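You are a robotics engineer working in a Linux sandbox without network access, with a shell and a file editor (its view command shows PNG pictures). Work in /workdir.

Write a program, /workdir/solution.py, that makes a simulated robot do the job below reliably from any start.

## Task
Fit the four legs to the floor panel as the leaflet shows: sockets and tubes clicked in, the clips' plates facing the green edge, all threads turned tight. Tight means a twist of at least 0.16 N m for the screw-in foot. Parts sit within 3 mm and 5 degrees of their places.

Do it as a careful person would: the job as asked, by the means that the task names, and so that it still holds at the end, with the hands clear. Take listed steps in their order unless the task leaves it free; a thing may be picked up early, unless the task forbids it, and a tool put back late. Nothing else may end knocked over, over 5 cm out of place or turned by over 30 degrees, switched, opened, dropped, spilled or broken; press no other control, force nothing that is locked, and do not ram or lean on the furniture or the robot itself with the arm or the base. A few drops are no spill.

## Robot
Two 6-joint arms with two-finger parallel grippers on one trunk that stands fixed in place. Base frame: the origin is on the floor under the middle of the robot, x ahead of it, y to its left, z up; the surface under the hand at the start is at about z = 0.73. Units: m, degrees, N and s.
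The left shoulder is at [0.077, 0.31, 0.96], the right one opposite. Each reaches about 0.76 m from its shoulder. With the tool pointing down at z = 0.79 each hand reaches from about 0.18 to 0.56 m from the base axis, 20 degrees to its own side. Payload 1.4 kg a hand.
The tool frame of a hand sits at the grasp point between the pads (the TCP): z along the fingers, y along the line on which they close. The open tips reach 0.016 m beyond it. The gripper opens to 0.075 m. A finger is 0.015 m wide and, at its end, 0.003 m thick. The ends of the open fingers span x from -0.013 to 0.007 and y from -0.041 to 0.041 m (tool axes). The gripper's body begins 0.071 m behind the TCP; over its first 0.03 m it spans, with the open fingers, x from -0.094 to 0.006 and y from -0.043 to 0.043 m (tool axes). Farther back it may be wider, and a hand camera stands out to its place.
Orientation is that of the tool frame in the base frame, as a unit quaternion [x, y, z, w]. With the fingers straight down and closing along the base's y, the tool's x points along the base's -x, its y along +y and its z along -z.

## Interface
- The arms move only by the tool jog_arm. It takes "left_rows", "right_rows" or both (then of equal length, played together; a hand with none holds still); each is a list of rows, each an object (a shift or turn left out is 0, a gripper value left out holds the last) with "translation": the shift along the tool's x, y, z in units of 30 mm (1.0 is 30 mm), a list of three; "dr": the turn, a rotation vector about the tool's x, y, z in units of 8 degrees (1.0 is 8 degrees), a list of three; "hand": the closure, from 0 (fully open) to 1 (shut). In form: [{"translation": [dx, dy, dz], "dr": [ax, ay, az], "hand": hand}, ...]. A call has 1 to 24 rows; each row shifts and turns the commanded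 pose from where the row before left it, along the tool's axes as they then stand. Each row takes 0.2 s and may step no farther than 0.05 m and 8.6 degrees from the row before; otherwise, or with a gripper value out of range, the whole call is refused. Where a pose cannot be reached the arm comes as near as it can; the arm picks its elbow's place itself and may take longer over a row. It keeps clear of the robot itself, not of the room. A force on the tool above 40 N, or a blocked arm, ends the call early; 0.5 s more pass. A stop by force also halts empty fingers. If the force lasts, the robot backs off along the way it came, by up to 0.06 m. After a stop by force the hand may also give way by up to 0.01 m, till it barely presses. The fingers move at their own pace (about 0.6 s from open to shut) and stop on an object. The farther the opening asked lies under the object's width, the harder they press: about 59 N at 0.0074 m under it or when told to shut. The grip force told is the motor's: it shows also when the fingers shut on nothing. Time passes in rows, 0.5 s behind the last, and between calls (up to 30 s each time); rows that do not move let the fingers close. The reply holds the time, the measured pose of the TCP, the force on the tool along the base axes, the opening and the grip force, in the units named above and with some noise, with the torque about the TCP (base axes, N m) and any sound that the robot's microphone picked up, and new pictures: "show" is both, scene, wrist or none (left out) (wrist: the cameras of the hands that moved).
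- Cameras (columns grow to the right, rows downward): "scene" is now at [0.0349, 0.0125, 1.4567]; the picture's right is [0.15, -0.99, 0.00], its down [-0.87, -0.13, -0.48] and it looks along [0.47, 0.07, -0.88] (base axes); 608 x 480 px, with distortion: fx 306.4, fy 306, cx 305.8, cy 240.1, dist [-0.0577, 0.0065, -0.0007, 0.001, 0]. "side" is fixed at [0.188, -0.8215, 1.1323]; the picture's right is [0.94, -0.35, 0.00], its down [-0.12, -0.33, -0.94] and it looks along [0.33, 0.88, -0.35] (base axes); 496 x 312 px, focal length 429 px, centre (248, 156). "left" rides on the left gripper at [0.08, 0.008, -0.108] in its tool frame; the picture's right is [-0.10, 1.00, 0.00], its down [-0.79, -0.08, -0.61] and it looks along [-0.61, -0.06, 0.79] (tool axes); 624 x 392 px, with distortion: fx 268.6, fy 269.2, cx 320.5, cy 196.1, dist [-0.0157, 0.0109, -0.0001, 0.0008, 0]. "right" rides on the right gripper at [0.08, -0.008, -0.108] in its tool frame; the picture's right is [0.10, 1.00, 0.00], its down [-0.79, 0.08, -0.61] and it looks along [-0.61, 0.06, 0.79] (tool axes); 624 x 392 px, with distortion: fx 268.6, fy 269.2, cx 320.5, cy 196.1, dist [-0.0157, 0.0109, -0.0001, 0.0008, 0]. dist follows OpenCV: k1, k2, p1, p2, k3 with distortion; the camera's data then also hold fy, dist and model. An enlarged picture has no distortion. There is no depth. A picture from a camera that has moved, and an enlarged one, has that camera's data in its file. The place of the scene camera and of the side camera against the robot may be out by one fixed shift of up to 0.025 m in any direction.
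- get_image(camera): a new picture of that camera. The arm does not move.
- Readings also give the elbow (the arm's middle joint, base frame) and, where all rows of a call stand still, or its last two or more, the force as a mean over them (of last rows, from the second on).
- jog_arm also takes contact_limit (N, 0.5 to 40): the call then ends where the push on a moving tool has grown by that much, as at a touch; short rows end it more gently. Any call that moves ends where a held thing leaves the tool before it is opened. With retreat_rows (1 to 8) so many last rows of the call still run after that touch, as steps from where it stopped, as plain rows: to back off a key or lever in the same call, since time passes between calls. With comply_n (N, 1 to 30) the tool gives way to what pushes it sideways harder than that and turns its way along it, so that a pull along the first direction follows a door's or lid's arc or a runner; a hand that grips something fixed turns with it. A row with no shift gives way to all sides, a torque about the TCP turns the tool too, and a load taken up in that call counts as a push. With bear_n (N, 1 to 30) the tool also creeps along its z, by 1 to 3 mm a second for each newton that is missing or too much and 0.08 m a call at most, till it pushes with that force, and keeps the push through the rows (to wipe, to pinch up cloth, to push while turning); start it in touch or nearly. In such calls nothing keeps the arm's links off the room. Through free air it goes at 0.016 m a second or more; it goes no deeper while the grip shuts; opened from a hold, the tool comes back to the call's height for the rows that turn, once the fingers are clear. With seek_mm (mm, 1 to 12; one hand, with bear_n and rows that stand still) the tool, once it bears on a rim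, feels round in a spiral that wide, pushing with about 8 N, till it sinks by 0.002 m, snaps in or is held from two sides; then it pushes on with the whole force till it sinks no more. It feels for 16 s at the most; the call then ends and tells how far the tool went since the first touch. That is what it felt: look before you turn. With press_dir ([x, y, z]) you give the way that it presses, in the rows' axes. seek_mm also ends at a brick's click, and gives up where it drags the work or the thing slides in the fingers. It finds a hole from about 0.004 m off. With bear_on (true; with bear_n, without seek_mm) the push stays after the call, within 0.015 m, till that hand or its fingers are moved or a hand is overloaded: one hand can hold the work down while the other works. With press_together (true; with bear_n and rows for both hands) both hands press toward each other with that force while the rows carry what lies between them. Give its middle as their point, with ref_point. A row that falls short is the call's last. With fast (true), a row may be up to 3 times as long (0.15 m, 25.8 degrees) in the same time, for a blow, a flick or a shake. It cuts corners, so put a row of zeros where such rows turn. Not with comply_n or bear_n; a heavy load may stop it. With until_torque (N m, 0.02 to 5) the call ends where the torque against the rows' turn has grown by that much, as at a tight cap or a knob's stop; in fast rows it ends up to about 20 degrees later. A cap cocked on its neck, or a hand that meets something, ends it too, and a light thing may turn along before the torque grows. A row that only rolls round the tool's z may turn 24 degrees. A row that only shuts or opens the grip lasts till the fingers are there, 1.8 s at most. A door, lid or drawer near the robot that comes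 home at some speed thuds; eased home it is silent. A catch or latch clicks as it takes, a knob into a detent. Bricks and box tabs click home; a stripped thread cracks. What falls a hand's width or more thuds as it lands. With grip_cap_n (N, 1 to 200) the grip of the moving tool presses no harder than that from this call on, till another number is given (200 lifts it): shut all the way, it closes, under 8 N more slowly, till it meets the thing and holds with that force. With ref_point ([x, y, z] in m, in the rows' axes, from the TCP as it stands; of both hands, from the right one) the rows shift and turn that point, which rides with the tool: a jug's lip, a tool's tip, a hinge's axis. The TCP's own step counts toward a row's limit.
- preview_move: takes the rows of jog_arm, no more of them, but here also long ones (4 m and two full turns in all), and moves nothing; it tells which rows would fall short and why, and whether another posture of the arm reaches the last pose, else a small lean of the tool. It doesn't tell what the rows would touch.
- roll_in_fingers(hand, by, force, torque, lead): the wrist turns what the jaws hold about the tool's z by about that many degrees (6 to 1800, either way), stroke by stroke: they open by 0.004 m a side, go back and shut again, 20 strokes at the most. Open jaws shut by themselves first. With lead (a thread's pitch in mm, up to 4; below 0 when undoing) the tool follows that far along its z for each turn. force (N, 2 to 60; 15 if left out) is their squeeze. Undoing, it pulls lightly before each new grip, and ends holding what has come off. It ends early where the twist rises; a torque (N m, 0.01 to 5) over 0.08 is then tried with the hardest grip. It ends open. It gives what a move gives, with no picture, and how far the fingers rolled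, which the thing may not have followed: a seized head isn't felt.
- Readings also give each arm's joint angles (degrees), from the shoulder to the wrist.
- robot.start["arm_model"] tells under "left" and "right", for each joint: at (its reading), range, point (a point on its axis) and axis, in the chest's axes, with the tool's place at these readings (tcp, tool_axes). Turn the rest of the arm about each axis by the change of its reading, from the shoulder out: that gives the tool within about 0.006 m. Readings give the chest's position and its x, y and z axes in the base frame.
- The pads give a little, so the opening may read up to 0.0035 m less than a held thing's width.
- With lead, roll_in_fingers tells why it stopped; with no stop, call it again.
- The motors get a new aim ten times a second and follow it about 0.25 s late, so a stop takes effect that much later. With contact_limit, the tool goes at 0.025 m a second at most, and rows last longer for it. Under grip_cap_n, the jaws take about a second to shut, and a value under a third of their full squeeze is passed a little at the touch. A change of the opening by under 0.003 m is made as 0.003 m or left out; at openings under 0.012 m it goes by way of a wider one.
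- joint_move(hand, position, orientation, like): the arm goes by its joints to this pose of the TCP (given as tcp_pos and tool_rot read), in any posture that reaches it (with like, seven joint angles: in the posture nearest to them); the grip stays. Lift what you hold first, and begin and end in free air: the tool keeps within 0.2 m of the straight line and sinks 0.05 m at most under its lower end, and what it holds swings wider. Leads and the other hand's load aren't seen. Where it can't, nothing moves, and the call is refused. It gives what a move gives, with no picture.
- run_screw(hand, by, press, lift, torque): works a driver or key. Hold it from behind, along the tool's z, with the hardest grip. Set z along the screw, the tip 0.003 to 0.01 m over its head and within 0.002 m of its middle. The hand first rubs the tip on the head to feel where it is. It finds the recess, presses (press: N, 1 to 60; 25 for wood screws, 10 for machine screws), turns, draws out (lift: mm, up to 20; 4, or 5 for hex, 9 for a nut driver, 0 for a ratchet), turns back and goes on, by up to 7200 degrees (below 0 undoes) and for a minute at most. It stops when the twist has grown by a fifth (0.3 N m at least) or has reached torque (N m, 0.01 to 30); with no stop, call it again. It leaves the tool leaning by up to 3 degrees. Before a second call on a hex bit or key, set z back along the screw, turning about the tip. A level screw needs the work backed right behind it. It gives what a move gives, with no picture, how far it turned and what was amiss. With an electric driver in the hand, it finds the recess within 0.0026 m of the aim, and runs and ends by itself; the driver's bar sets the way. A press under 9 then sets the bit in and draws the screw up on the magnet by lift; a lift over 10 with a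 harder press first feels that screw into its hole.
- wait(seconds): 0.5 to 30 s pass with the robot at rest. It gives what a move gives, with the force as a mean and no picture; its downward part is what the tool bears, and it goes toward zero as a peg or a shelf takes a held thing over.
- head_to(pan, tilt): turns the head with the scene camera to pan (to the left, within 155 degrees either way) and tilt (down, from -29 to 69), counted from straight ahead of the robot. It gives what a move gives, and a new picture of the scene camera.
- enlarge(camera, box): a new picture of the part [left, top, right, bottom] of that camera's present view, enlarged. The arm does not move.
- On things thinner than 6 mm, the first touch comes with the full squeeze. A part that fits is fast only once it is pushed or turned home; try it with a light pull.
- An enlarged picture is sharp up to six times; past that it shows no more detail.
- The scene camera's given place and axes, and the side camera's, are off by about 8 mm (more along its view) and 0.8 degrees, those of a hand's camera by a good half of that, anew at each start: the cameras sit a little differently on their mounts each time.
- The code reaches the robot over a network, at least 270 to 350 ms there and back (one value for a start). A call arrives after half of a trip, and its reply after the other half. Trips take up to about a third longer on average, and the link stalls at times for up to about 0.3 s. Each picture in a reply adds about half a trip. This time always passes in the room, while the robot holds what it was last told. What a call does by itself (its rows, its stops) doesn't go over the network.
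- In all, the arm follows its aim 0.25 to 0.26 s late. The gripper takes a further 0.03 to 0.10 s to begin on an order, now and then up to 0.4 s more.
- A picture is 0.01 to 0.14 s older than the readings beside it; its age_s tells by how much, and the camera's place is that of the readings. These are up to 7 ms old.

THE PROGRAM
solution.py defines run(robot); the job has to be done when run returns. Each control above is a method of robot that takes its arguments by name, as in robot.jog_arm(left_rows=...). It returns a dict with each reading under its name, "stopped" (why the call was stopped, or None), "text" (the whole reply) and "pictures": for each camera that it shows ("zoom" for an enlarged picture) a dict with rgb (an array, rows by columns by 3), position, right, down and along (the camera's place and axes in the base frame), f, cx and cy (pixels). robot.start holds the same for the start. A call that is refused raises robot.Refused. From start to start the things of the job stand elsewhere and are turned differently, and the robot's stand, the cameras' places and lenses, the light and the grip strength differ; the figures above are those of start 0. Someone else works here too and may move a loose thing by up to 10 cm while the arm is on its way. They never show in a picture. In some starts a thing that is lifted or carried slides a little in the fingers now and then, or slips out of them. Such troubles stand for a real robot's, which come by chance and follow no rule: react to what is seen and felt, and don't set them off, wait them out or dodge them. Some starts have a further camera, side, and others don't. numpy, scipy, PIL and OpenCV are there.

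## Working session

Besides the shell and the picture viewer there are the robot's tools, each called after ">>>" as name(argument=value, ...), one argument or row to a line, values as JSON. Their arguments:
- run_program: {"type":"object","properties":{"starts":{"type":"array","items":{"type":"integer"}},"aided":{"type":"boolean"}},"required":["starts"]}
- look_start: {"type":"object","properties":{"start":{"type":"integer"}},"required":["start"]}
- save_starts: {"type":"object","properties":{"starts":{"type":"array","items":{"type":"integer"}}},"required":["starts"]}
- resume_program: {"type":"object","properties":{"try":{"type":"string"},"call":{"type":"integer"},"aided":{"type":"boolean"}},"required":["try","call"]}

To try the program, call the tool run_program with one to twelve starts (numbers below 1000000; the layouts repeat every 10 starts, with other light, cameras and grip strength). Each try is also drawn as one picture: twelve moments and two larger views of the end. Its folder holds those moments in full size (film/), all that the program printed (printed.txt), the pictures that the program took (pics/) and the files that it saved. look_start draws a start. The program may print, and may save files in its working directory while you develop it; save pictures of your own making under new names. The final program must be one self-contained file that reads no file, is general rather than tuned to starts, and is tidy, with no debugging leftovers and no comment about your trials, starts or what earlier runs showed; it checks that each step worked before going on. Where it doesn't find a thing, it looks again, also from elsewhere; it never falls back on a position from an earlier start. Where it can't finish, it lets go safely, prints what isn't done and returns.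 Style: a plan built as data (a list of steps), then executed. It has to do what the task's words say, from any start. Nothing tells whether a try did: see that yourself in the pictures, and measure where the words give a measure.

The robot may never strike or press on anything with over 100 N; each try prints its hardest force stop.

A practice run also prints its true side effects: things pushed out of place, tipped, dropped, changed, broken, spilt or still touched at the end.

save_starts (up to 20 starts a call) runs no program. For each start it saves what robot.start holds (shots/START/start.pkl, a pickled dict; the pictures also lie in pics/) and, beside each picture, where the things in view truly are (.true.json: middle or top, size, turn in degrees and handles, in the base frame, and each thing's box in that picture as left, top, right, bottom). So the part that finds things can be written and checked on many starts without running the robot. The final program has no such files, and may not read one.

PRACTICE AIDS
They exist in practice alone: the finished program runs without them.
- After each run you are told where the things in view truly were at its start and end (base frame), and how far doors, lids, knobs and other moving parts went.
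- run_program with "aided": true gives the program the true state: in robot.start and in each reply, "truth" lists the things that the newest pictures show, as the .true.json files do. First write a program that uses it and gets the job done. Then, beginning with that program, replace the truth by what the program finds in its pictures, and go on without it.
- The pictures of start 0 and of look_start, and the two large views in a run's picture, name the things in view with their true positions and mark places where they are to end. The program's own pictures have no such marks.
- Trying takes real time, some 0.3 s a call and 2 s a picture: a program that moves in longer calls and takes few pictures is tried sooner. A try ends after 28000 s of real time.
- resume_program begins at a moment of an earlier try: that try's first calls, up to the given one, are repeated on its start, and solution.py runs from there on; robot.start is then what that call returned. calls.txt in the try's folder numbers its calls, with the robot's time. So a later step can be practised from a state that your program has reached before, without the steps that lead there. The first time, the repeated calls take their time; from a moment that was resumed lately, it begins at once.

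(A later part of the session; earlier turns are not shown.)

```bash
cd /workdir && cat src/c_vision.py
```

```text
# --------------------------------------------------------------------------------------
# Seeing: fitting the kit's edges to pictures
# --------------------------------------------------------------------------------------

def stated_camera(picture):
    axes = np.stack([picture["right"], picture["down"], picture["along"]], 1)
    return pose(Rotation.from_matrix(axes).as_matrix(), picture["position"])


def spread(metres, degrees):
    """Covariance of a pose that is known to about so much."""
    return np.diag(np.concatenate([np.broadcast_to(metres, 3), np.broadcast_to(degrees, 3) * DEG]) ** 2)


def sample(image, pixels):
    flat = pixels.reshape(len(pixels), -1, 2).astype(np.float32)
    values = cv2.remap(image, flat, None, cv2.INTER_LINEAR, borderMode=cv2.BORDER_REPLICATE)
    return values.reshape(pixels.shape[:-1] + image.shape[2:])


class View:
    """A picture, the pose of its camera in the board's frame, and what is hidden in it."""

    def __init__(self, picture, camera):
        self.rgb = np.asarray(picture["rgb"], np.float32)
        self.size = np.array(self.rgb.shape[1::-1])
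        self.focal = np.array([picture["f"], picture.get("fy", picture["f"])], float)
        self.centre = np.array([picture["cx"], picture["cy"]], float)
        self.dist = np.array(picture.get("dist", np.zeros(5)), float)
        self.camera = camera
        self.hidden = np.zeros(self.rgb.shape[:2], np.uint8)

    @property
    def eye(self):
        return self.camera[:3, 3]

    def project(self, points):
        local = (points - self.eye) @ self.camera[:3, :3]
        flat = np.clip(local[..., :2] / np.maximum(local[..., 2:], 5 * MM), -2.0, 2.0)
        if self.dist.any():
            k1, k2, p1, p2 = self.dist[:4]
            x, y = flat[..., 0], flat[..., 1]
            r2 = x * x + y * y
            gain = 1 + k1 * r2 + k2 * r2 * r2
            flat = np.stack([x * gain + 2 * p1 * x * y + p2 * (r2 + 2 * x * x),
                             y * gain + 2 * p2 * x * y + p1 * (r2 + 2 * y * y)], -1)
        return flat * self.focal + self.centre

    def ray(self, pixels):
        """The lines of sight through pixels, with the distortion left out."""
        flat = (pixels - self.centre) / self.focal
        return np.concatenate([flat, np.ones_like(flat[..., :1])], -1) @ self.camera[:3, :3].T

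    def on_level(self, pixel, z):
        ray = self.ray(pixel)
        return self.eye + ray * (z - self.eye[2]) / min(ray[2], -0.05)

    def copy(self, **changes):
        other = copy.copy(self)
        vars(other).update({"hidden": self.hidden.copy(), **changes})
        other.size = np.array(other.hidden.shape[::-1])
        return other

    def shrunk(self, scale):
        rgb, hidden = (cv2.resize(image, None, fx=scale, fy=scale, interpolation=cv2.INTER_AREA) for image in (self.rgb, self.hidden))
        return self.copy(rgb=rgb, hidden=hidden, focal=self.focal * scale, centre=(self.centre + 0.5) * scale - 0.5)

    def cropped(self, corner, size):
        """An empty square of this view, to paint on."""
        return self.copy(hidden=np.zeros((size, size), np.uint8), centre=self.centre - corner)

    def shows(self, pixels, border=3):
        within = np.all((pixels > border) & (pixels < self.size - 1 - border), -1)
        index = np.clip(pixels + 0.5, 0, self.size - 1).astype(int)
        return within & (self.hidden[index[..., 1], index[..., 0]] == 0)

    def paint(self, mask, pieces, margin=0):
        for piece in pieces:
            hull = cv2.convexHull(np.round(self.project(piece) * 4).astype(np.int32))
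            cv2.fillConvexPoly(mask, hull, 1, shift=2)
            if margin:
                cv2.polylines(mask, [hull], True, 1, 2 * margin, shift=2)
        return mask

    def hide(self, pieces, margin=3):
        self.paint(self.hidden, pieces, margin)

    def warmth(self, blur=1.0):
        soft = cv2.GaussianBlur(self.rgb, (0, 0), blur)
        return np.log((soft[..., 0] + 6) / (soft[..., 2] + 6))


def find_edges(view, shape, points, tangents, kinds, reach):
    """Looks across each model edge for an edge in the picture, within reach (pixels, one for each point).

    Returns the pixels, their normals, the offsets at which edges lie, and the edges' contrast.
    """
    pixels = view.project(points)
    along = unit(view.project(points + 1e-4 * tangents) - pixels)
    normals = along[:, ::-1] * [-1, 1]
    stride = max(0.5, reach.max() / 14)
    offsets = np.arange(-int(reach.max() / stride) - 5, int(reach.max() / stride) + 6) * stride
    line = pixels[:, None] + offsets[:, None] * normals[:, None]
    profile = sum(sample(view.rgb, line + s * max(1, stride) * along[:, None]) for s in (-1, 0, 1)) / 3
    sigma = max(1.0 / stride, 1.0)
    light = profile.mean(2)
    level = light.mean(1, keepdims=True) + 15
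    rise = ndimage.gaussian_filter1d(light, sigma, order=1) * sigma * 2.5 / level
    tint = ndimage.gaussian_filter1d(profile[..., 0] - profile[..., 2], sigma, order=1) * sigma * 2.5 / level
    either = np.hypot(rise, tint)
    outline = np.hypot(np.maximum(rise, 0), tint) if shape.dark else either
    wood = -ndimage.gaussian_filter1d(profile[..., 0], sigma, order=1) * sigma * 2.5 / level
    stripe = (ndimage.gaussian_filter1d(light, sigma) - ndimage.gaussian_filter1d(light, 2.5 * sigma)) * 2.5 / level
    strength = np.choose(kinds[:, None], [outline, either, stripe, wood])
    before, middle, after = strength[:, :-2], strength[:, 1:-1], strength[:, 2:]
    closeness = (offsets[1:-1] / reach[:, None]) ** 2
    peaks = np.where((middle > before) & (middle >= after) & (closeness <= 1), middle * np.exp(-0.7 * closeness), 0)
    rows, best = np.arange(len(points)), peaks.argmax(1)
    a, b, c = before[rows, best], middle[rows, best], after[rows, best]
    found = offsets[best + 1] + stride * np.clip(0.5 * (a - c) / np.minimum(a - 2 * b + c, -1e-9), -0.5, 0.5)
    return pixels, normals, found, np.where(peaks[rows, best] > 0, b, 0)


class Edges:
    """A shape's edges at pose T, measured against a view. The reach is in metres at the edge, or in pixels."""

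    def __init__(self, view, shape, T, reach, in_pixels=False):
        points, tangents, kinds = shape.edges(apply(inverse(T), view.eye))
        points, tangents = apply(T, points), tangents @ T[:3, :3].T
        shown = view.shows(view.project(points))
        points, tangents, self.kinds = points[shown], tangents[shown], kinds[shown]
        self.points, self.slope, self.error, self.hit = points, points, np.zeros(0), np.zeros(0, bool)
        if len(points):
            pixel = np.maximum((points - view.eye) @ view.camera[:3, 2], 0.02) / view.focal[0]
            window = np.full(len(points), float(reach)) if in_pixels else np.maximum(reach / pixel, 2.0)
            pixels, normals, found, contrast = find_edges(view, shape, points, tangents, self.kinds, window)
            slope = np.stack([np.sum((view.project(points + 1e-5 * e) - pixels) * normals, 1) for e in np.eye(3)], 1) / 1e-5
            noise = np.maximum(window / 5, 0.35) * np.where(self.kinds == CREASE, 1.6, 1.0)
            good = contrast > 0.07
            self.points, self.slope, self.error = points[good], (slope / noise[:, None])[good], (found / noise)[good]
            self.hit = good & (abs(found) < np.maximum(1.0, 0 if in_pixels else 0.7 * MM / pixel))

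    def rows(self, pivot):
        """How each error changes with a shift of the pivot and a turn about it."""
        return np.concatenate([self.slope, np.cross(self.points - pivot, self.slope)], 1)

    def share(self, *kinds):
        """The share of the edge points of these kinds that lie on an edge in the picture."""
        chosen = np.isin(self.kinds, kinds)
        return self.hit[chosen].sum() / (chosen.sum() + 2)

    @property
    def support(self):
        return self.share(OUTLINE, CREASE, STRIPE, WOOD_EDGE)


@dataclass
class Fit:
    pose: np.ndarray
    covariance: np.ndarray                          # of a shift of the pivot and a turn about it
    edges: Edges


def turned_about(T, pivot, step):
    R = rot(step[3:])
    return pose(R, pivot + step[:3] - R @ pivot) @ T


def mismatch(A, B, pivot):
    """The shift of the pivot and the turn about it that carry pose A to pose B."""
    D = B @ inverse(A)
    return np.concatenate([(D[..., :3, :3] @ pivot[..., None])[..., 0] + D[..., :3, 3] - pivot, rotvec(D[..., :3, :3])], -1)


def robust_step(rows, error, covariance, drift):
    """The step that best removes the errors, heeding few of the large ones, and its covariance."""
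    prior, step = np.linalg.inv(covariance), np.zeros(len(drift))
    for softness in (3.0, 2.0, 1.5, 1.0, 1.0):
        weight = 0.25 / (1 + ((error - rows @ step) / softness) ** 2)
        information = (rows.T * weight) @ rows + prior
        step = np.linalg.solve(information, (rows.T * weight) @ error - prior @ drift)
    return step, np.linalg.inv(information)


def fit(shape, view, T, covariance, reaches, pivot=None, in_pixels=False, expected=None):
    """Moves a shape from pose T till its edges lie on those in the view, narrowing the search through the reaches.

    The covariance tells how far the shape may be from the expected pose (T, if none is given).
    """
    expected = T if expected is None else expected
    anchor = shape.middle if pivot is None else apply(inverse(expected), pivot)
    for reach in reaches:
        edges, centre = Edges(view, shape, T, reach, in_pixels), apply(T, anchor)
        step, doubt = robust_step(edges.rows(centre), edges.error, covariance, mismatch(expected, T, apply(expected, anchor)))
        T = turned_about(T, centre, step)
    if shape.round:
        T = pose(swing(expected[:3, 2], T[:3, 2]) @ expected[:3, :3], T[:3, 3])
    return Fit(T, doubt, edges)


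def locate_camera(view, panel, pivot, covariance, play, reaches, landmarks=()):
    """Corrects the view's camera from the woodwork's edges, and the pose of the panel, which lies loose.

    Play is how far the panel may have slid. Landmarks are (view, shape, pose on the panel) of things fitted to it.
    Returns the panel's pose, the camera's covariance, and the edges of the board and of the panel.
    """
    prior = np.diag(np.concatenate([np.zeros(6), [play ** 2, play ** 2, (play / 0.2) ** 2]]))
    prior[:6, :6] = covariance
    drift = np.zeros(9)
    for reach in reaches:
        groups = [Edges(view, FIXTURE_EDGES, np.eye(4), reach, True), Edges(view, PANEL_EDGES, panel, reach, True)]
        for own_view, shape, T in landmarks:
            own_view.camera = view.camera
            groups.append(Edges(own_view, shape, panel @ T, reach, True))
        rows = [np.column_stack([g.rows(pivot), g.rows(panel[:3, 3])[:, [0, 1, 5]] * (g is not groups[0])]) for g in groups]
        step, doubt = robust_step(np.concatenate(rows), np.concatenate([g.error for g in groups]), prior, drift)
        drift += step
        view.camera = inverse(turned_about(np.eye(4), pivot, step[:6])) @ view.camera
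        panel = turned_about(panel, panel[:3, 3], np.array([*step[6:8], 0, 0, 0, step[8]]))
    return panel, doubt[:6, :6], groups[0], groups[1]


def search_board(view):
    """The board's pose in the frame of the view's camera pose, from the pattern of blue and wood."""
    cell = 5 * MM
    xs, ys = np.arange(0.05, 1.0, cell), np.arange(-0.9, 0.9, cell)
    grid = np.stack(np.broadcast_arrays(xs[:, None], ys, BOARD_TOP), -1)
    flat = sample(view.warmth(), view.project(grid))
    local = np.stack(np.broadcast_arrays(np.arange(-0.2, 0.22, cell)[:, None], np.arange(-0.49, 0.49, cell), 0.0), -1)
    best = (-1.0, None)
    for yaw in np.arange(-24, 25, 2) * DEG:
        pattern = (ground(local @ rot(EZ * yaw)) != BOARD_TOP).astype(np.float32)
        _, score, _, (column, row) = cv2.minMaxLoc(cv2.matchTemplate(flat, pattern, cv2.TM_CCOEFF_NORMED))
        if score > best[0]:
            best = (score, pose(rot(EZ * yaw), np.array([xs[row], ys[column], 0]) - local[0, 0]))
    return best[1] if best[0] > 0.4 else None


def shown_ground(view, panel, border):
    """Points on and round the board that the view shows, and which of them are on the blue."""
    points = corners(np.arange(-0.185, 0.21, 0.011), np.arange(-0.48, 0.49, 0.011), [0])
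    points[:, 2] = ground(points, panel)
    points = points[view.shows(view.project(points), border)]
    return points, points[:, 2] == BOARD_TOP


def search_camera(view, panel, pivot, metres, degrees):
    """Turns and shifts the view's camera about the pivot till the pattern of blue and wood is met."""
    points, blue = shown_ground(view, panel, 25)
    if min(blue.sum(), (~blue).sum()) < 20:
        return
    wanted = unit(blue.mean() - blue)
    random = np.random.default_rng(0)
    best, width = np.zeros(6), np.array([metres] * 3 + [degrees * DEG] * 3)
    for blur in (10, 7, 5, 3, 2):
        warmth = view.warmth(blur)
        steps = best + np.concatenate([np.zeros((1, 6)), random.normal(size=(150, 6))]) * width
        moved = (points - pivot) @ np.swapaxes(rot(steps[:, 3:]), 1, 2) + (pivot + steps[:, None, :3])
        seen = sample(warmth, view.project(moved))
        score = unit(seen - seen.mean(1, keepdims=True)) @ wanted
        best, width = steps[np.argsort(-score)[:5]].mean(0), width * 0.6
    view.camera = inverse(turned_about(np.eye(4), pivot, best)) @ view.camera


def search_panel(view):
    """The panel's rough pose: where its edges have wood within and none without."""
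    tries = corners(np.arange(-0.11, 0.111, 0.006), np.arange(-0.11, 0.111, 0.006), np.arange(-30, 31, 3) * DEG)
    rim = corners((-0.115, 0.135), np.linspace(-0.13, 0.13, 9), [PANEL_TOP])
    sides = corners(np.linspace(-0.1, 0.12, 8), (-0.15, 0.15), [PANEL_TOP])
    outward = np.concatenate([np.sign(rim) * EX, np.sign(sides) * EY]) * 0.009
    poses, warmth = pose(rot(tries[:, 2:] * EZ), tries * [1, 1, 0]), view.warmth(4)
    within, without = (sample(warmth, view.project(apply(poses, np.concatenate([rim, sides]) + way * outward))) for way in (-1, 1))
    return poses[(within - without).sum(1).argmax()]


# --------------------------------------------------------------------------------------
# Finding the loose parts
# --------------------------------------------------------------------------------------

def tilted(*tilts):
    """Axes of a round part for each (tilt from upright in degrees, number of directions)."""
    return [tool_axes(k * 2 * np.pi / count, np.pi - tilt * DEG) for tilt, count in tilts for k in range(count)]


def spun(tip, count):
    return [rot(EZ * k * 2 * np.pi / count) @ rot(tip * DEG) for k in range(count)]


RESTING = {                                         # the ways in which a part lies on a flat top
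    "socket": tilted((0, 1), (26, 16), (109, 18), (180, 1)),
    "tube": tilted((0, 1), (90, 40), (180, 1)),
    "foot": tilted((0, 1), (63, 18), (180, 1)),
    "clip": spun(EX * 0, 30) + spun(EY * -90, 16) + spun(EX * 90, 16),
}
LEANING = {                                         # and further ones against something
    "socket": tilted((13, 8), (45, 14), (80, 14)),
    "tube": tilted((20, 8), (45, 12), (78, 30), (102, 30)),
    "foot": tilted((18, 8), (35, 12), (50, 14), (90, 14), (160, 8)),
    "clip": spun(EY * 90, 12),
}


def stitched(overview, pictures, focal=1400.0):
    """One view made of enlarged pictures, each as bright as its part of the overview."""
    tiles = [View(picture, overview.camera) for picture in pictures]
    spans = np.array([(-tile.centre / tile.focal, (tile.size - tile.centre) / tile.focal) for tile in tiles])
    centre, size = -spans.min((0, 1)) * focal, np.ceil(np.ptp(spans, axis=(0, 1)) * focal).astype(int).tolist()
    view = View({"rgb": np.zeros((size[1], size[0], 3)), "f": focal, "cx": centre[0], "cy": centre[1]}, overview.camera)
    view.hidden[:] = 1
    for tile in tiles:
        rays = tile.ray(corners(*(np.linspace(0.1, 0.9, 20) * n for n in tile.size), [0])[:, :2]) + tile.eye
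        gain = np.median((sample(overview.rgb, overview.project(rays)[None]) + 5) / (sample(tile.rgb, tile.project(rays)[None]) + 5))
        scale = focal / tile.focal
        onto = np.column_stack([np.diag(scale), centre - scale * tile.centre])
        cv2.warpAffine(tile.rgb * np.float32(gain), onto, size, view.rgb, cv2.INTER_LINEAR, cv2.BORDER_TRANSPARENT)
        cv2.warpAffine(tile.hidden, onto, size, view.hidden, cv2.INTER_NEAREST, cv2.BORDER_TRANSPARENT)
    return view


def rested(shape, T, eye, panel):
    """Pose T, slid along the line of sight till the part rests on the woodwork."""
    middle = apply(T, shape.middle)
    slides = (np.arange(TABLE_TOP + 0.005, PANEL_TOP + 0.075, 0.7 * MM) - middle[2])[:, None] * (eye - middle) / (eye - middle)[2]
    points = apply(T, shape.points) + slides[:, None]
    clear = (points[..., 2] - ground(points, panel, 2 * MM, holes=True)).min(1) > -0.4 * MM
    return shift(*slides[clear.argmax()]) @ T


@dataclass
class Guess:
    kind: str
    pose: np.ndarray
    resting: bool
    cover: float = 1.3
    score: float = 0.0


def grain_of(view):
    """How the picture's edges run at each pixel: a vector at twice their angle, of length 1 for a clear edge."""
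    light = np.log(cv2.GaussianBlur(view.rgb.mean(2), (0, 0), 0.9) + 15)
    dx, dy = (cv2.Sobel(light, cv2.CV_32F, *order, scale=1 / 8) for order in ((1, 0), (0, 1)))
    grain = np.dstack([dy * dy - dx * dx, -2 * dx * dy]) / (dx * dx + dy * dy + 0.025 ** 2)[..., None]
    return cv2.GaussianBlur(grain, (0, 0), 0.8)


class Finder:
    """Finds parts in a view by their colour, which is neither the board's blue nor wood, and by their outline."""
    CELL = 1.6 * MM

    def __init__(self, view, panel):
        self.view, self.panel, self.grain = view, panel, grain_of(view)
        self.small = small = view.shrunk(min(1.0, norm(view.eye - view.on_level(view.size / 2, BOARD_TOP)) / view.focal[0] / self.CELL))
        points, blue = shown_ground(small, panel, 2)
        warmth, light = small.warmth(0.6), small.rgb.mean(2)
        cold, warm, bright = (np.median(sample(image, small.project(points[chosen])[None])) if chosen.any() else np.nan
                              for image, chosen in ((warmth, blue), (warmth, ~blue), (light, blue)))
        self.light = light / bright
        tone = (warmth - cold) / (warm - cold)
        coloured = np.clip(np.minimum((tone - 0.11) / 0.06, (0.72 - tone) / 0.1), -1, 1)
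        dark = np.clip((0.30 - self.light) / 0.08, -1, 1)
        self.zone = self._mask([corners((TABLE[0] + 0.003, 0.232), (TABLE[2] + 0.004, TABLE[3] - 0.004), [TABLE_TOP])])
        plain = self.zone & ~self._mask([apply(panel, GREEN_EDGE)], 1)
        self.likeness = np.where(plain, np.maximum(coloured, np.where(tone < 1.0, dark, -1)), np.maximum(dark, 0))
        self.likeness = np.nan_to_num(self.likeness * (small.hidden == 0)).astype(np.float32)
        self.tried = np.zeros_like(self.zone)

    def _mask(self, pieces, margin=0):
        return self.small.paint(np.zeros_like(self.small.hidden), pieces, margin) > 0

    def score(self, shape, found):
        """How well a fit explains the picture: about 1 for a part in full view."""
        inside = self._mask([apply(found.pose, piece) for piece in shape.pieces])
        filled = self.likeness[inside].sum() / (abs(self.likeness[inside]).sum() + 0.15 * inside.sum() + 1)
        shade = np.percentile(self.light[inside], 75) if inside.any() else 0
        wrong_shade = np.clip((shade - 1.0) / 0.3 if shape.dark else (1.0 - shade) / 0.3, 0, 1)
        return 0.45 * found.edges.share(OUTLINE) + 0.3 * found.edges.share(CREASE, STRIPE) + 0.3 * filled - 0.3 * wrong_shade

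    def claim(self, shape, T):
        """Takes a part that is accounted for out of the search."""
        pieces = [apply(T, piece) for piece in shape.pieces]
        self.likeness[self._mask(pieces)] = 0
        self.tried |= self._mask(pieces, 1)
        self.view.hide(pieces, 1)

    def _cover(self, kind, seed):
        """For each way of lying, the pose whose silhouette best covers the patch round the seed, and how well."""
        shape, small = SHAPES[kind], self.small
        place = small.on_level(seed, BOARD_TOP + 0.02)
        half = int(shape.radius * 1.25 * small.focal[0] / ((place - small.eye) @ small.camera[:3, 2])) + 3
        window = cv2.getRectSubPix(self.likeness, (4 * half + 1,) * 2, tuple(map(float, seed)))
        stamp_view = small.cropped(seed - half, 2 * half + 1)
        for number, axes in enumerate(RESTING[kind] + LEANING[kind]):
            T = pose(axes, place - axes @ shape.middle)
            stamp = stamp_view.paint(np.zeros_like(stamp_view.hidden), [apply(T, piece) for piece in shape.pieces])
            ring = cv2.dilate(stamp, np.ones((5, 5), np.uint8)) - stamp
            match = cv2.matchTemplate(window, np.float32(stamp / stamp.sum() - 0.6 * ring / ring.sum()), cv2.TM_CCORR)
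            _, best, _, at = cv2.minMaxLoc(match, stamp[::-1, ::-1].copy())
            T = pose(axes, small.on_level(seed + at - half, place[2]) - axes @ shape.middle)
            yield Guess(kind, T, number < len(RESTING[kind]), best)

    def _align(self, guess):
        """Slides a guess to where the picture's edges run most like its own."""
        shape, view = SHAPES[guess.kind], self.view
        points, tangents, _ = shape.edges(apply(inverse(guess.pose), view.eye))
        pixels, ahead = (view.project(apply(guess.pose, p)) for p in (points, points + 1e-4 * tangents))
        direction = 2 * np.arctan2(*(ahead - pixels).T[::-1])
        offsets = corners(range(-8, 9), range(-8, 9), [0])[:, :2] * max(1, view.focal[0] / self.small.focal[0] / 2.7)
        grain = sample(self.grain, pixels + offsets[:, None])
        response = (grain[..., 0] @ np.cos(direction) + grain[..., 1] @ np.sin(direction)) / (len(points) + 10)
        middle = apply(guess.pose, shape.middle)
        guess.pose = shift(*view.on_level(view.project(middle) + offsets[response.argmax()], middle[2]) - middle) @ guess.pose
        guess.score = guess.cover + 1.5 * response.max()
        return guess

    def refine(self, guess, reaches=(2, 1.5)):
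        shape, T = SHAPES[guess.kind], guess.pose
        tilt = 1.0 if guess.resting else 6.0
        for lateral, stage in ((0.003, reaches), (0.002, (1.2, 1.0))):
            found = fit(shape, self.view, rested(shape, T, self.view.eye, self.panel),
                        spread([lateral, lateral, 0.0007], [tilt, tilt, 10]), np.array(stage) * MM)
            T = found.pose
        return Guess(guess.kind, T, guess.resting, guess.cover,
                     self.score(shape, found) + 0.15 * (guess.cover - 1.3) + 0.04 * guess.resting)

    def seated(self, kind, seat):
        """How well, and just where, a part of this kind shows at its seat on a leg."""
        shape = SHAPES[kind]
        starts = {"clip": [seat @ pose(R) for R in spun(EX * 0, 24)],
                  "foot": [shift(0, 0, -down * MM) @ seat for down in (0, 3, 6, 9)]}.get(kind, [seat])
        fits = [fit(shape, self.view, T, spread([0.7 * MM, 0.7 * MM, 1.5 * MM], [1, 1, 6]), np.array([3, 2, 1.2, 1]) * MM) for T in starts]
        return max((Guess(kind, found.pose, True, score=self.score(shape, found)) for found in fits), key=lambda g: g.score)

    def _explain(self, seed):
        """The part that best explains the patch round the seed."""
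        guesses = sorted((g for kind in SHAPES for g in self._cover(kind, seed)), key=lambda g: -g.cover)
        guesses = [g for i, g in enumerate(guesses) if g.cover > max(0.55, guesses[0].cover - 0.4) and (i < 30 or g.resting)]
        guesses = sorted(map(self._align, guesses[:70]), key=lambda g: -g.score)
        guesses = [g for g in guesses[:7] if g.score > guesses[0].score - 0.25]
        best = max(map(self.refine, guesses), key=lambda g: g.score, default=None)
        if best is None:
            return None
        freed = [self.refine(Guess(best.kind, best.pose, False, best.cover), reaches) for reaches in ((2, 1.5), (4, 3, 2))]
        best = max(best, *freed, key=lambda g: g.score)
        if best.kind == "tube":
            best = max(best, self.refine(Guess("tube", best.pose @ END_FOR_END, best.resting, best.cover)), key=lambda g: g.score)
        return best

    def search(self):
        """Returns a guess for each part that shows and has not been claimed."""
        parts = []
        for _ in range(40):
            depth = cv2.distanceTransform(np.uint8((self.likeness > 0.3) & self.zone & ~self.tried), cv2.DIST_L2, 3)
            _, thickness, _, seed = cv2.minMaxLoc(depth)
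            if thickness < 3.2:
                break
            best = self._explain(np.array(seed))
            if best and best.score > 0.55:
                parts.append(best)
                self.claim(SHAPES[best.kind], best.pose)
            self.tried |= cv2.circle(np.zeros_like(self.small.hidden), seed, int(1.5 * thickness) + 4, 1, -1) > 0
        return parts
```

```bash
cd /workdir && cat src/d_world.py src/e_arm.py
```

```text
# --------------------------------------------------------------------------------------
# Keeping clear: the hand and arm as balls, the bench as boxes
# --------------------------------------------------------------------------------------

OPEN = 0.075
PAD = np.array([-3, 0, 6]) * MM                     # the point between the pads that a part's axis is put on
FINGER_BALLS = np.array([(x, r, z, r) for z, r, xs in (
    (14.5, 1.5, (-4.5, 0, 5)), (7, 2, (-10, -3, 4.5)), (-3, 2.5, (-18, -7, 4.5)), (-14, 3.5, (-25, -11, 4)),
    (-28, 6, (-33, -16, 2)), (-44, 11, (-48, -26, -3)), (-58, 12, (-80, -56, -30, -4))) for x in xs]) * MM
HAND_BALLS = np.array([(x, y, -84, 20) for x in (-76, -44, -12) for y in (-30, 0, 30)]
                      + [(-44, 0, -120, 33), (-44, 0, -165, 36), (15, 0, -130, 13), (40, 0, -130, 13),
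                         (65, 0, -128, 14), (89, -8, -122, 16), (89, 8, -122, 16)]) * MM
PART_BALLS = {kind: np.array(balls) * MM for kind, balls in {
    "socket": [(0, 0, 8, 29)], "tube": [(0, 0, z, 19) for z in (12, 36, 60, 84)],
    "foot": [(0, 0, 7, 26), (0, 0, -14, 12)], "clip": [(0, 0, 9, 22), (-24, 0, 9, 23)]}.items()}


def hand_balls(width):
    finger = FINGER_BALLS + [0, width / 2, 0, 0]
    return np.concatenate([finger, finger * [1, -1, 1, 1], HAND_BALLS])


def hand_pieces(width):
    """The fingers and the gripper's body as convex pieces in the tool's frame."""
    cuts = [corners((x0, x1), (0, thick), (z,)) * MM + EY * width / 2
            for z, x0, x1, thick in ((16, -6, 6.5, 2.5), (-13, -28, 7.5, 7), (-45, -52, 8, 22), (-66, -94, 8, 22))]
    finger = [np.concatenate(pair) for pair in zip(cuts, cuts[1:])]
    return finger + [piece * [1, -1, 1] for piece in finger] + [corners((-96, 8), (-60, 60), (-100, -60)) * MM]


def link_balls(joints):
    """Balls along the upper arm, forearm and wrist, from the joints' points (..., 6, 3)."""
    spans = ((1, 2, (0.35, 0.7, 1.0), 0.055), (2, 3, (0.25, 0.5, 0.75, 1.0), 0.045), (3, 4, (0.5,), 0.042))
    centres = [joints[..., a, :] * (1 - t) + joints[..., b, :] * t for a, b, ts, _ in spans for t in ts]
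    return np.stack(centres, -2), np.array([radius for _, _, ts, radius in spans for _ in ts])


def slab(x0, x1, y0, y1, top, bottom=0.68):
    low, high = np.array([x0, y0, bottom]), np.array([x1, y1, top])
    return pose(p=(low + high) / 2), (high - low) / 2


LEAFLET = (shift(0.212, 0.13, TABLE_TOP) @ pose(rot(EY * 27 * DEG)) @ shift(0.05, 0, 0.185), np.array([0.05, 0.27, 0.125]))
TOOL_STAND = (slab(0.224, 0.29, -0.361, -0.183, 0.795), slab(0.222, 0.276, -0.25, -0.206, 0.957),
              slab(0.239, 0.271, -0.327, -0.295, 0.927))
ROBOT_BODY = (slab(-0.17, 0.172, -0.45, 0.45, 0.86, 0.78), slab(-0.05, 0.05, -0.05, 0.05, 1.6))


@dataclass(frozen=True)
class Seat:
    """How a kind of part goes onto a leg."""
    height: float                                   # of the part's origin when it is pushed in
    tip: float                                      # z of its leading end
    depth: float                                    # how far it slides in
    carrier: str                                    # the part that it goes onto


SEATS = {"socket": Seat(0.757, -0.011, 0.011, None), "tube": Seat(0.761, 0.0, 0.022, "socket"),
         "clip": Seat(0.783, 0.0, 0.073, "tube"), "foot": Seat(0.865, -0.022, 0.013, "tube")}
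ORDER = [(kind, leg) for kind in SEATS for leg in range(4) if kind != "clip" or LEG_PLACES[leg, 0] < 0]
LAST_LEG = ORDER[-1][1]
THREAD_PITCH, THREAD_TURN = 3 * MM, 1095 * DEG      # from where the foot drops in to its stop


@dataclass(eq=False)
class Part:
    kind: str
    pose: np.ndarray
    state: str = "loose"                            # loose, held, placed (on its leg, not yet home) or fitted
    leg: int = None
    turned: float = 0.0                             # how far a foot has been screwed in

    @property
    def shape(self):
        return SHAPES[self.kind]

    @property
    def middle(self):
        return apply(self.pose, self.shape.middle)

    @property
    def pieces(self):
        return [apply(self.pose, piece) for piece in self.shape.pieces]


class Bench:
    """What stands round the robot, in the board's frame."""

    def __init__(self, base):
        self.parts = []
        self.panel = np.eye(4)
        self.base = base                            # the pose of the robot's base

    def move_panel(self, T):
        for part in self.parts:
            if part.leg is not None:
                part.pose = T @ inverse(self.panel) @ part.pose
        self.panel = T

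    def seat(self, kind, leg):
        return self.panel @ shift(*LEG_PLACES[leg], SEATS[kind].height)

    def on_leg(self, kind, leg):
        return next((part for part in self.parts if part.kind == kind and part.leg == leg), None)

    def loose(self, kind):
        return [part for part in self.parts if part.kind == kind and part.state == "loose"]

    def ahead(self, kind):
        """The bench as it will be when only the last part of this kind is left to fit."""
        bench = copy.copy(self)
        bench.parts = [part for part in self.parts if part.state == "loose"]
        bench.parts += [Part(k, self.seat(k, leg), "fitted", leg) for k, leg in ORDER[:ORDER.index((kind, LAST_LEG))]]
        return bench

    def fitted(self, kind, leg):
        part = self.on_leg(kind, leg)
        return part is not None and part.state == "fitted"

    def askew(self, clip):
        """How far a clip on its leg is turned from facing the green edge."""
        x = self.panel[:3, :3].T @ clip.pose[:3, 0]
        return np.arctan2(x[1], x[0])

    def looks_home(self, part):
        low = SEATS[part.kind].height - (part.kind == "foot") * THREAD_PITCH * THREAD_TURN / (2 * np.pi)
        return part.pose[2, 3] < low + 3 * MM and (part.kind != "clip" or abs(self.askew(part)) < 3 * DEG)

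    def missing(self, kind):
        """How many parts of this kind are not accounted for."""
        return sum(k == kind for k, _ in ORDER) - sum(part.kind == kind for part in self.parts)

    def on_panel(self, part):
        x, y, _ = apply(inverse(self.panel), part.middle)
        return PANEL[0] < x < PANEL[1] and PANEL[2] < y < PANEL[3]

    def gap(self, centres, radii, skip=(), most=0.06, woodwork=True):
        """The least gap between each set of balls (..., balls, 3) and everything but the skipped parts."""
        shape = centres.shape[:-1]
        centres, radii = centres.reshape(-1, 3), np.broadcast_to(radii, shape).ravel()
        gap = np.full(len(centres), most)
        low = np.flatnonzero(centres[:, 2] - radii < 0.885 + most)
        panel, panel_half = slab(*PANEL)
        floor = [slab(*block) for block in (TABLE, BOARD, *RACKS)] + [(self.panel @ panel, panel_half)]
        lowest = low[centres[low, 2] - radii[low] < RACKS[:, 4].max() + most]
        tall = [LEAFLET, *TOOL_STAND] + [(self.base @ T, half) for T, half in ROBOT_BODY]
        for boxes, chosen, margin in ((floor if woodwork else [], lowest, 0), (tall, slice(None), 0.008)):
            for T, half in boxes:
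                a, b, c = abs(T[:3, :3].T @ (centres[chosen] - T[:3, 3]).T) - half[:, None]
                outside = np.sqrt(np.maximum(a, 0) ** 2 + np.maximum(b, 0) ** 2 + np.maximum(c, 0) ** 2)
                inside = np.minimum(np.maximum(np.maximum(a, b), c), 0)
                gap[chosen] = np.minimum(gap[chosen], outside + inside - radii[chosen] - margin)
        x, y, z = centres[low].T
        for part in self.parts:
            if part.state != "held" and part not in skip:
                px, py, pz = part.middle
                near = low[(x - px) ** 2 + (y - py) ** 2 + (z - pz) ** 2 < (part.shape.radius + most + radii[low]) ** 2]
                if len(near):
                    gap[near] = np.minimum(gap[near], part.shape.distance(apply(inverse(part.pose), centres[near])) - radii[near])
        return gap.reshape(shape).min(-1)


# --------------------------------------------------------------------------------------
# One arm: where it truly is, and how to move it
# --------------------------------------------------------------------------------------

STIFFNESS = np.array([80, 80, 80, 10, 10, 10.0])    # N m / rad
USUAL_LAG = np.array([[0.35, 1.4, 0.7, 0.7, 0.55, 0.55], [0.35, 1.05, 0.7, 0.6, 0.55, 0.55]]) * DEG     # back, forth
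ROW_SHIFT, ROW_TURN = 0.048, 8.3 * DEG


class Trouble(Exception):
    """A step went wrong; what is known of the bench may be out of date."""


class Calibration:
    """The true poses of the tool and its camera for given joint readings, learnt from the camera's fixes.

    The unknowns are the pose of the robot's base, an offset for each joint and the camera's mount.
    """
    PRIOR = np.concatenate([[0.015] * 3, np.array([0.5, 0.5, 1, 0.7, 1, 1, 3, 3, 3]) * DEG, [0.005] * 3, [0.45 * DEG] * 3])
    PLAY = spread(0.8 * MM, 0.2)                    # what the model leaves unexplained

    def __init__(self, side, base, mount):
        self.side, self.base, self.mount = side, base, mount
        self.x = np.zeros(18)
        self.covariance = np.diag(self.PRIOR ** 2)
        self.fixes = []
        self.mount_fix = None
        self.local = np.eye(4)

    def _tool(self, q, x):
        return nudged(self.base, x[:6]) @ forward(self.side, q + x[6:12])

    def _camera(self, q, x):
        return self._tool(q, x) @ nudged(self.mount, x[12:])

    def tool(self, q):
        return self.local @ self._tool(q, self.x)

    def camera(self, q):
        return self.local @ self._camera(q, self.x)

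    def lens(self):
        """The camera's pose in the tool's frame."""
        return nudged(self.mount, self.x[12:])

    def joints(self, T):
        q, room = solve_joints(self.side, inverse(self.local @ nudged(self.base, self.x[:6])) @ T)
        q = q - self.x[6:12]
        return q, np.minimum(room, np.minimum(q - JOINT_LOW, JOINT_HIGH - q).min(-1))

    def skeleton(self, q):
        points, _, T = chain(self.side, q + self.x[6:12])
        base = self.local @ nudged(self.base, self.x[:6])
        return apply(base, points), base @ T

    def doubt(self, q, pivot):
        """Covariance of the camera's pose, as a shift of the pivot and a turn about it."""
        camera = self._camera(q, self.x)
        J = np.stack([mismatch(camera, self._camera(q, self.x + 1e-5 * e), pivot) for e in np.eye(18)], 1) / 1e-5
        return J @ self.covariance @ J.T + self.PLAY

    def learn_mount(self, lens, covariance):
        self.mount_fix = (lens, np.linalg.cholesky(np.linalg.inv(covariance)).T)
        self._solve()

    def learn(self, q, camera, pivot, covariance):
        self.fixes = self.fixes[:6] + self.fixes[6:][-24:]
        self.fixes.append((q, camera, pivot, np.linalg.cholesky(np.linalg.inv(covariance + 3 * self.PLAY)).T))
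        self._solve()
        rest = mismatch(self._camera(q, self.x), camera, pivot)
        self.local = turned_about(np.eye(4), pivot, 3 * self.PLAY @ np.linalg.solve(3 * self.PLAY + covariance, rest))

    def _solve(self):
        fixes = [np.array(column) for column in zip(*self.fixes)]

        def errors(x):
            out = [x / self.PRIOR]
            if self.mount_fix:
                lens, weight = self.mount_fix
                out.append(weight @ mismatch(nudged(self.mount, x[12:]), lens, np.zeros(3)))
            if fixes:
                q, cameras, pivots, weights = fixes
                e = (weights @ mismatch(self._camera(q, x), cameras, pivots)[..., None])[..., 0]
                out.append((e * trust[:, None]).ravel())
            return np.concatenate(out)

        trust = np.ones(len(self.fixes))
        for _ in range(3):
            now = errors(self.x)
            J = np.stack([errors(self.x + 1e-6 * e) - now for e in np.eye(18)], 1) / 1e-6
            self.covariance = np.linalg.inv(J.T @ J)
            self.x = self.x - self.covariance @ J.T @ now
            if len(trust) > 3:
                trust = 1 / np.hypot(1, norm(errors(self.x)[-6 * len(trust):].reshape(-1, 6), axis=1) / trust / 4)


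class Arm:
    """Moves one arm. The joints are soft and stick, so each aim leads the wanted angle by the friction's lag."""

    def __init__(self, robot, side, base):
        self.robot, self.side = robot, side
        self.reply = self.q = self.width = self.picture = None
        self._read(robot.start)
        mount = inverse(forward(side, self.q)) @ stated_camera(robot.start["pictures"][side])
        self.model = Calibration(side, base, mount)
        self.aim, self.goal = self.q.copy(), self.q.copy()
        self.drag = np.zeros(6)                     # the way each joint last moved
        self.lag = USUAL_LAG.copy()
        self.load = np.zeros(6)                     # joint torques that press on the work
        self.opening = OPEN
        self.held, self.grip = None, None           # the part in the fingers and its pose in the tool's frame
        self.clicked = False                        # whether a part has been heard to snap in
        self.in_step = False                        # whether the aim is exactly the robot's commanded pose

    def _read(self, reply):
        j, m = np.radians(reply[f"{self.side}_joint angles"]), MIRROR[self.side]
        q = np.array([m * j[0], j[1], j[3], j[4], m * (j[5] - np.pi / 2), m * j[6]])
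        miss = reply[f"{self.side}_tcp_pos"] - forward(self.side, q)[:3, 3]
        q[:3] += np.linalg.lstsq(jacobian(self.side, q)[:3, :3], miss, rcond=0.02)[0]
        self.reply, self.q, self.width = reply, q, reply[f"{self.side}_width"]
        self.picture = reply.get("pictures", {}).get(self.side)

    @property
    def tool(self):
        return self.model.tool(self.q)

    @property
    def wanted(self):
        return self.model.tool(self.goal)

    def balls(self, q, width=None, loaded=True):
        """Centres and radii of the balls that make up the arm, its hand and what it holds."""
        joints, T = self.model.skeleton(q)
        hand = hand_balls(self.width if width is None else width)
        if self.held and loaded:
            part = PART_BALLS[self.held.kind]
            hand = np.concatenate([hand, np.column_stack([apply(self.grip, part[:, :3]), part[:, 3]])])
        links, radii = link_balls(joints)
        return np.concatenate([apply(T, hand[:, :3]), links], -2), np.concatenate([hand[:, 3], radii])

    def jump(self, q):
        """Goes to joint angles q by the robot's own planner; this also makes the commanded pose known again."""
        T = forward(self.side, q)
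        self._read(self.robot.joint_move(hand=self.side, position=T[:3, 3].tolist(),
                                         orientation=Rotation.from_matrix(T[:3, :3]).as_quat().tolist()))
        self._rest_at(q, in_step=True)

    def _rest_at(self, q, in_step):
        self.aim, self.goal = q.copy(), q.copy()
        self.drag, self.load, self.in_step = np.zeros(6), np.zeros(6), in_step

    def _rows(self, aims, openings):
        rows, last = [], self.aim
        for aim, opening in zip(aims, openings):
            for count in itertools.count(1):
                between_aims = np.linspace(last, aim, count + 1)
                poses = forward(self.side, between_aims)
                steps = between(poses[:-1], poses[1:])
                if norm(steps[:, :3], axis=1).max() < ROW_SHIFT and norm(steps[:, 3:], axis=1).max() < ROW_TURN:
                    break
            rows += [(a, {"translation": (s[:3] / 0.03).tolist(), "dr": (s[3:] / (8 * DEG)).tolist(),
                          "hand": float(np.clip(1 - opening / OPEN, 0, 1))}) for a, s in zip(between_aims[1:], steps)]
            last = aim
        return rows

    def send(self, aims, openings=None, show=False, **options):
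        """Plays joint aims as rows. Raises Trouble, with the arm at rest, where the robot ends the call early."""
        rows = self._rows(aims, [self.opening] * len(aims) if openings is None else openings)
        calls = np.array_split(np.arange(len(rows)), -(-len(rows) // 24))
        for call in calls:
            extra = {"show": "wrist"} if show and call is calls[-1] else {}
            reply = self.robot.jog_arm(**{f"{self.side}_rows": [rows[i][1] for i in call]}, **extra, **options)
            self._read(reply)
            self.aim, self.opening = rows[call[-1]][0], OPEN * (1 - rows[call[-1]][1]["hand"])
            self.clicked |= any(word in str(reply.get("heard")) for word in ("snap", "click"))
            short = [str(value) for key, value in reply.items() if "out of reach" in key]
            if reply["stopped"] or short:
                self._rest_at(self.q, in_step=False)
                raise Trouble(f"the {self.side} arm stopped: {reply['stopped'] or short[0]}")

    def _weight(self, q):
        """The shoulder's friction grows with the reach."""
        reach = 0.264 * np.sin(q[1]) + 0.252 * np.sin(q[1] + q[2] - 14 * DEG)
        return np.array([1, np.clip(reach / 0.4, 0.4, 1.5), 1, 1, 1, 1])

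    def _lead(self, q):
        back, forth = self.lag * self._weight(q)
        return (forth - back) / 2 + (forth + back) / 2 * self.drag

    def aims_for(self, path, loads=None):
        """Joint aims that take the arm along a path of joint angles, with the given joint torques on the work."""
        aims = []
        for i, q in enumerate(path):
            self.drag = np.clip(self.drag + (q - self.goal) / (0.04 * DEG), -1, 1)
            self.goal = np.array(q)
            self.load = self.load if loads is None else loads[i]
            aims.append(q + self._lead(q) + self.load / STIFFNESS)
        return aims

    def follow(self, path, rest=2, **options):
        aims = self.aims_for(path)
        self.send(aims + aims[-1:] * rest, **options)

    def _learn_lag(self, before):
        """After a slow move in free air: the lag of each joint that was driven is what it still trails by."""
        for j in np.flatnonzero(abs(self.drag) == 1):
            way = int(self.drag[j] > 0)
            trail = (self.aim[j] - self.q[j]) * self.drag[j] / self._weight(self.q)[j]
            moved = (self.q[j] - before[j]) * self.drag[j] > 0.12 * DEG
            if moved or trail > self.lag[way, j]:
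                self.lag[way, j] += 0.4 * np.clip(trail - self.lag[way, j], -0.6 * DEG, 0.6 * DEG)
        self.lag = np.clip(self.lag, 0.4 * USUAL_LAG, 2 * USUAL_LAG)

    def nudge(self, step):
        """Moves the joints by a small step from where they are; those with none are left slack."""
        before = self.q
        self.goal, self.drag = self.q + step, np.sign(step)
        self.follow([self.goal])
        self._learn_lag(before)

    def line_to(self, T, step=0.012, partly=False):
        """Joint angles along the straight way from the wanted pose to pose T, or partly: as far as it can be gone."""
        start = self.wanted
        way = between(start, T)
        count = int(max(norm(way[:3]), norm(way[3:]) * 0.15) / step) + 1
        q, room = self.model.joints(np.array([nudged(start, way * (i + 1) / count) for i in range(count)]))
        if partly:
            return np.concatenate([[self.goal], q[:np.append(room > 0, False).argmin()]])
        if room.min() < 0:
            raise Trouble(f"the {self.side} arm cannot reach that far")
        return q

    def glide(self, T, step=0.012, partly=False, **options):
        self.follow(self.line_to(T, step, partly), **options)

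    def rise(self, height, **options):
        """Goes straight up, as far as it can."""
        self.glide(shift(0, 0, height) @ self.wanted, partly=True, **options)

    def draw_back(self, distance, **options):
        """Draws the hand back along its fingers, as far as it can."""
        self.glide(self.wanted @ shift(0, 0, -distance), 0.008, partly=True, **options)

    def point_jacobian(self, q, point):
        """How a point in the tool's frame moves in the board's frame with each joint (3, 6)."""
        return (apply(self.model.tool(q + 1e-5 * np.eye(6)), point) - apply(self.model.tool(q), point)).T / 1e-5

    def settle(self, T, point=PAD, within=1.5 * MM, above=0.0, tries=2):
        """Brings a point in the tool's frame to its place at pose T, in free air.

        With above, it stops that much short, so that the shoulder alone will lower it there. The big joints slip
        too far at a time, so the last of the error is taken up by the wrist. Returns the error that is left.
        """
        q, room = self.model.joints(T)
        if room < 0:
            raise Trouble(f"the {self.side} arm cannot reach that far")
        J = self.point_jacobian(q, point)
        level = (np.eye(3) - np.outer(J[:, 1] / J[2, 1], EZ))[:2] if above else np.eye(3)[:2]
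        q[1] += above / J[2, 1]
        for attempt in range(tries + 1):
            step = q - self.q
            miss, sunk, turned = level @ J @ step, J[2] @ step, norm(between(self.tool, self.model.tool(q))[3:])
            if attempt == tries or (norm(miss) < within and abs(sunk) < max(2.5 * MM, within) and turned < 1.3 * DEG):
                break
            if abs(sunk) < 2 * MM and abs(step[1:3]).max() < 1.2 * DEG and turned < 1.0 * DEG:
                step[1:3] = 0
            step *= abs(step) > np.array([0.3, 0.2, 0.3, 0, 0, 0.7]) * DEG
            step[3:5] += np.linalg.lstsq(level @ J[:, 3:5], miss - level @ J @ step, rcond=0.1)[0].clip(-DEG, DEG)
            step[3:5] *= abs(step[3:5]) * norm(J[:, 3:5], axis=0) > 0.5 * within
            self.nudge(step)
        return norm(miss)

    def lower(self, point, z):
        """Lowers a point in the tool's frame to height z by the shoulder alone, so that no other joint slips."""
        step = np.eye(6)[1] * (z - apply(self.tool, point)[2]) / self.point_jacobian(self.q, point)[2, 1]
        self.goal, self.drag = self.q.copy(), np.zeros(6)
        self.follow(self.q + np.linspace(0.25, 1, 4)[:, None] * step)

    def bearing(self, point):
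        """The joint torques with which a point in the tool's frame presses down by one newton."""
        return -self.point_jacobian(self.goal, point)[2]

    def bear(self, T, point, force):
        """Goes straight to pose T while the push at the point grows to the force."""
        path = self.line_to(T, 0.006)
        aims = self.aims_for(path, np.linspace(self.load, self.bearing(point) * force, len(path) + 1)[1:])
        self.send(aims + aims[-1:] * 2)

    def push(self, point, forces):
        """Presses down at the point with one force after the other, a row each."""
        self.send(self.aims_for([self.goal] * len(forces), np.outer(forces, self.bearing(point))))

    def relax(self):
        """Takes all load off the joints, so that nothing springs when the fingers open."""
        for _ in range(2 if self.load.any() else 1):
            self.load = np.zeros(6)
            self.nudge(np.zeros(6))

    def grasp(self, opening, force=200):
        """Moves the fingers, with the arm at rest."""
        self.send([self.aim] * 3, [opening] * 3, grip_cap_n=force)
```

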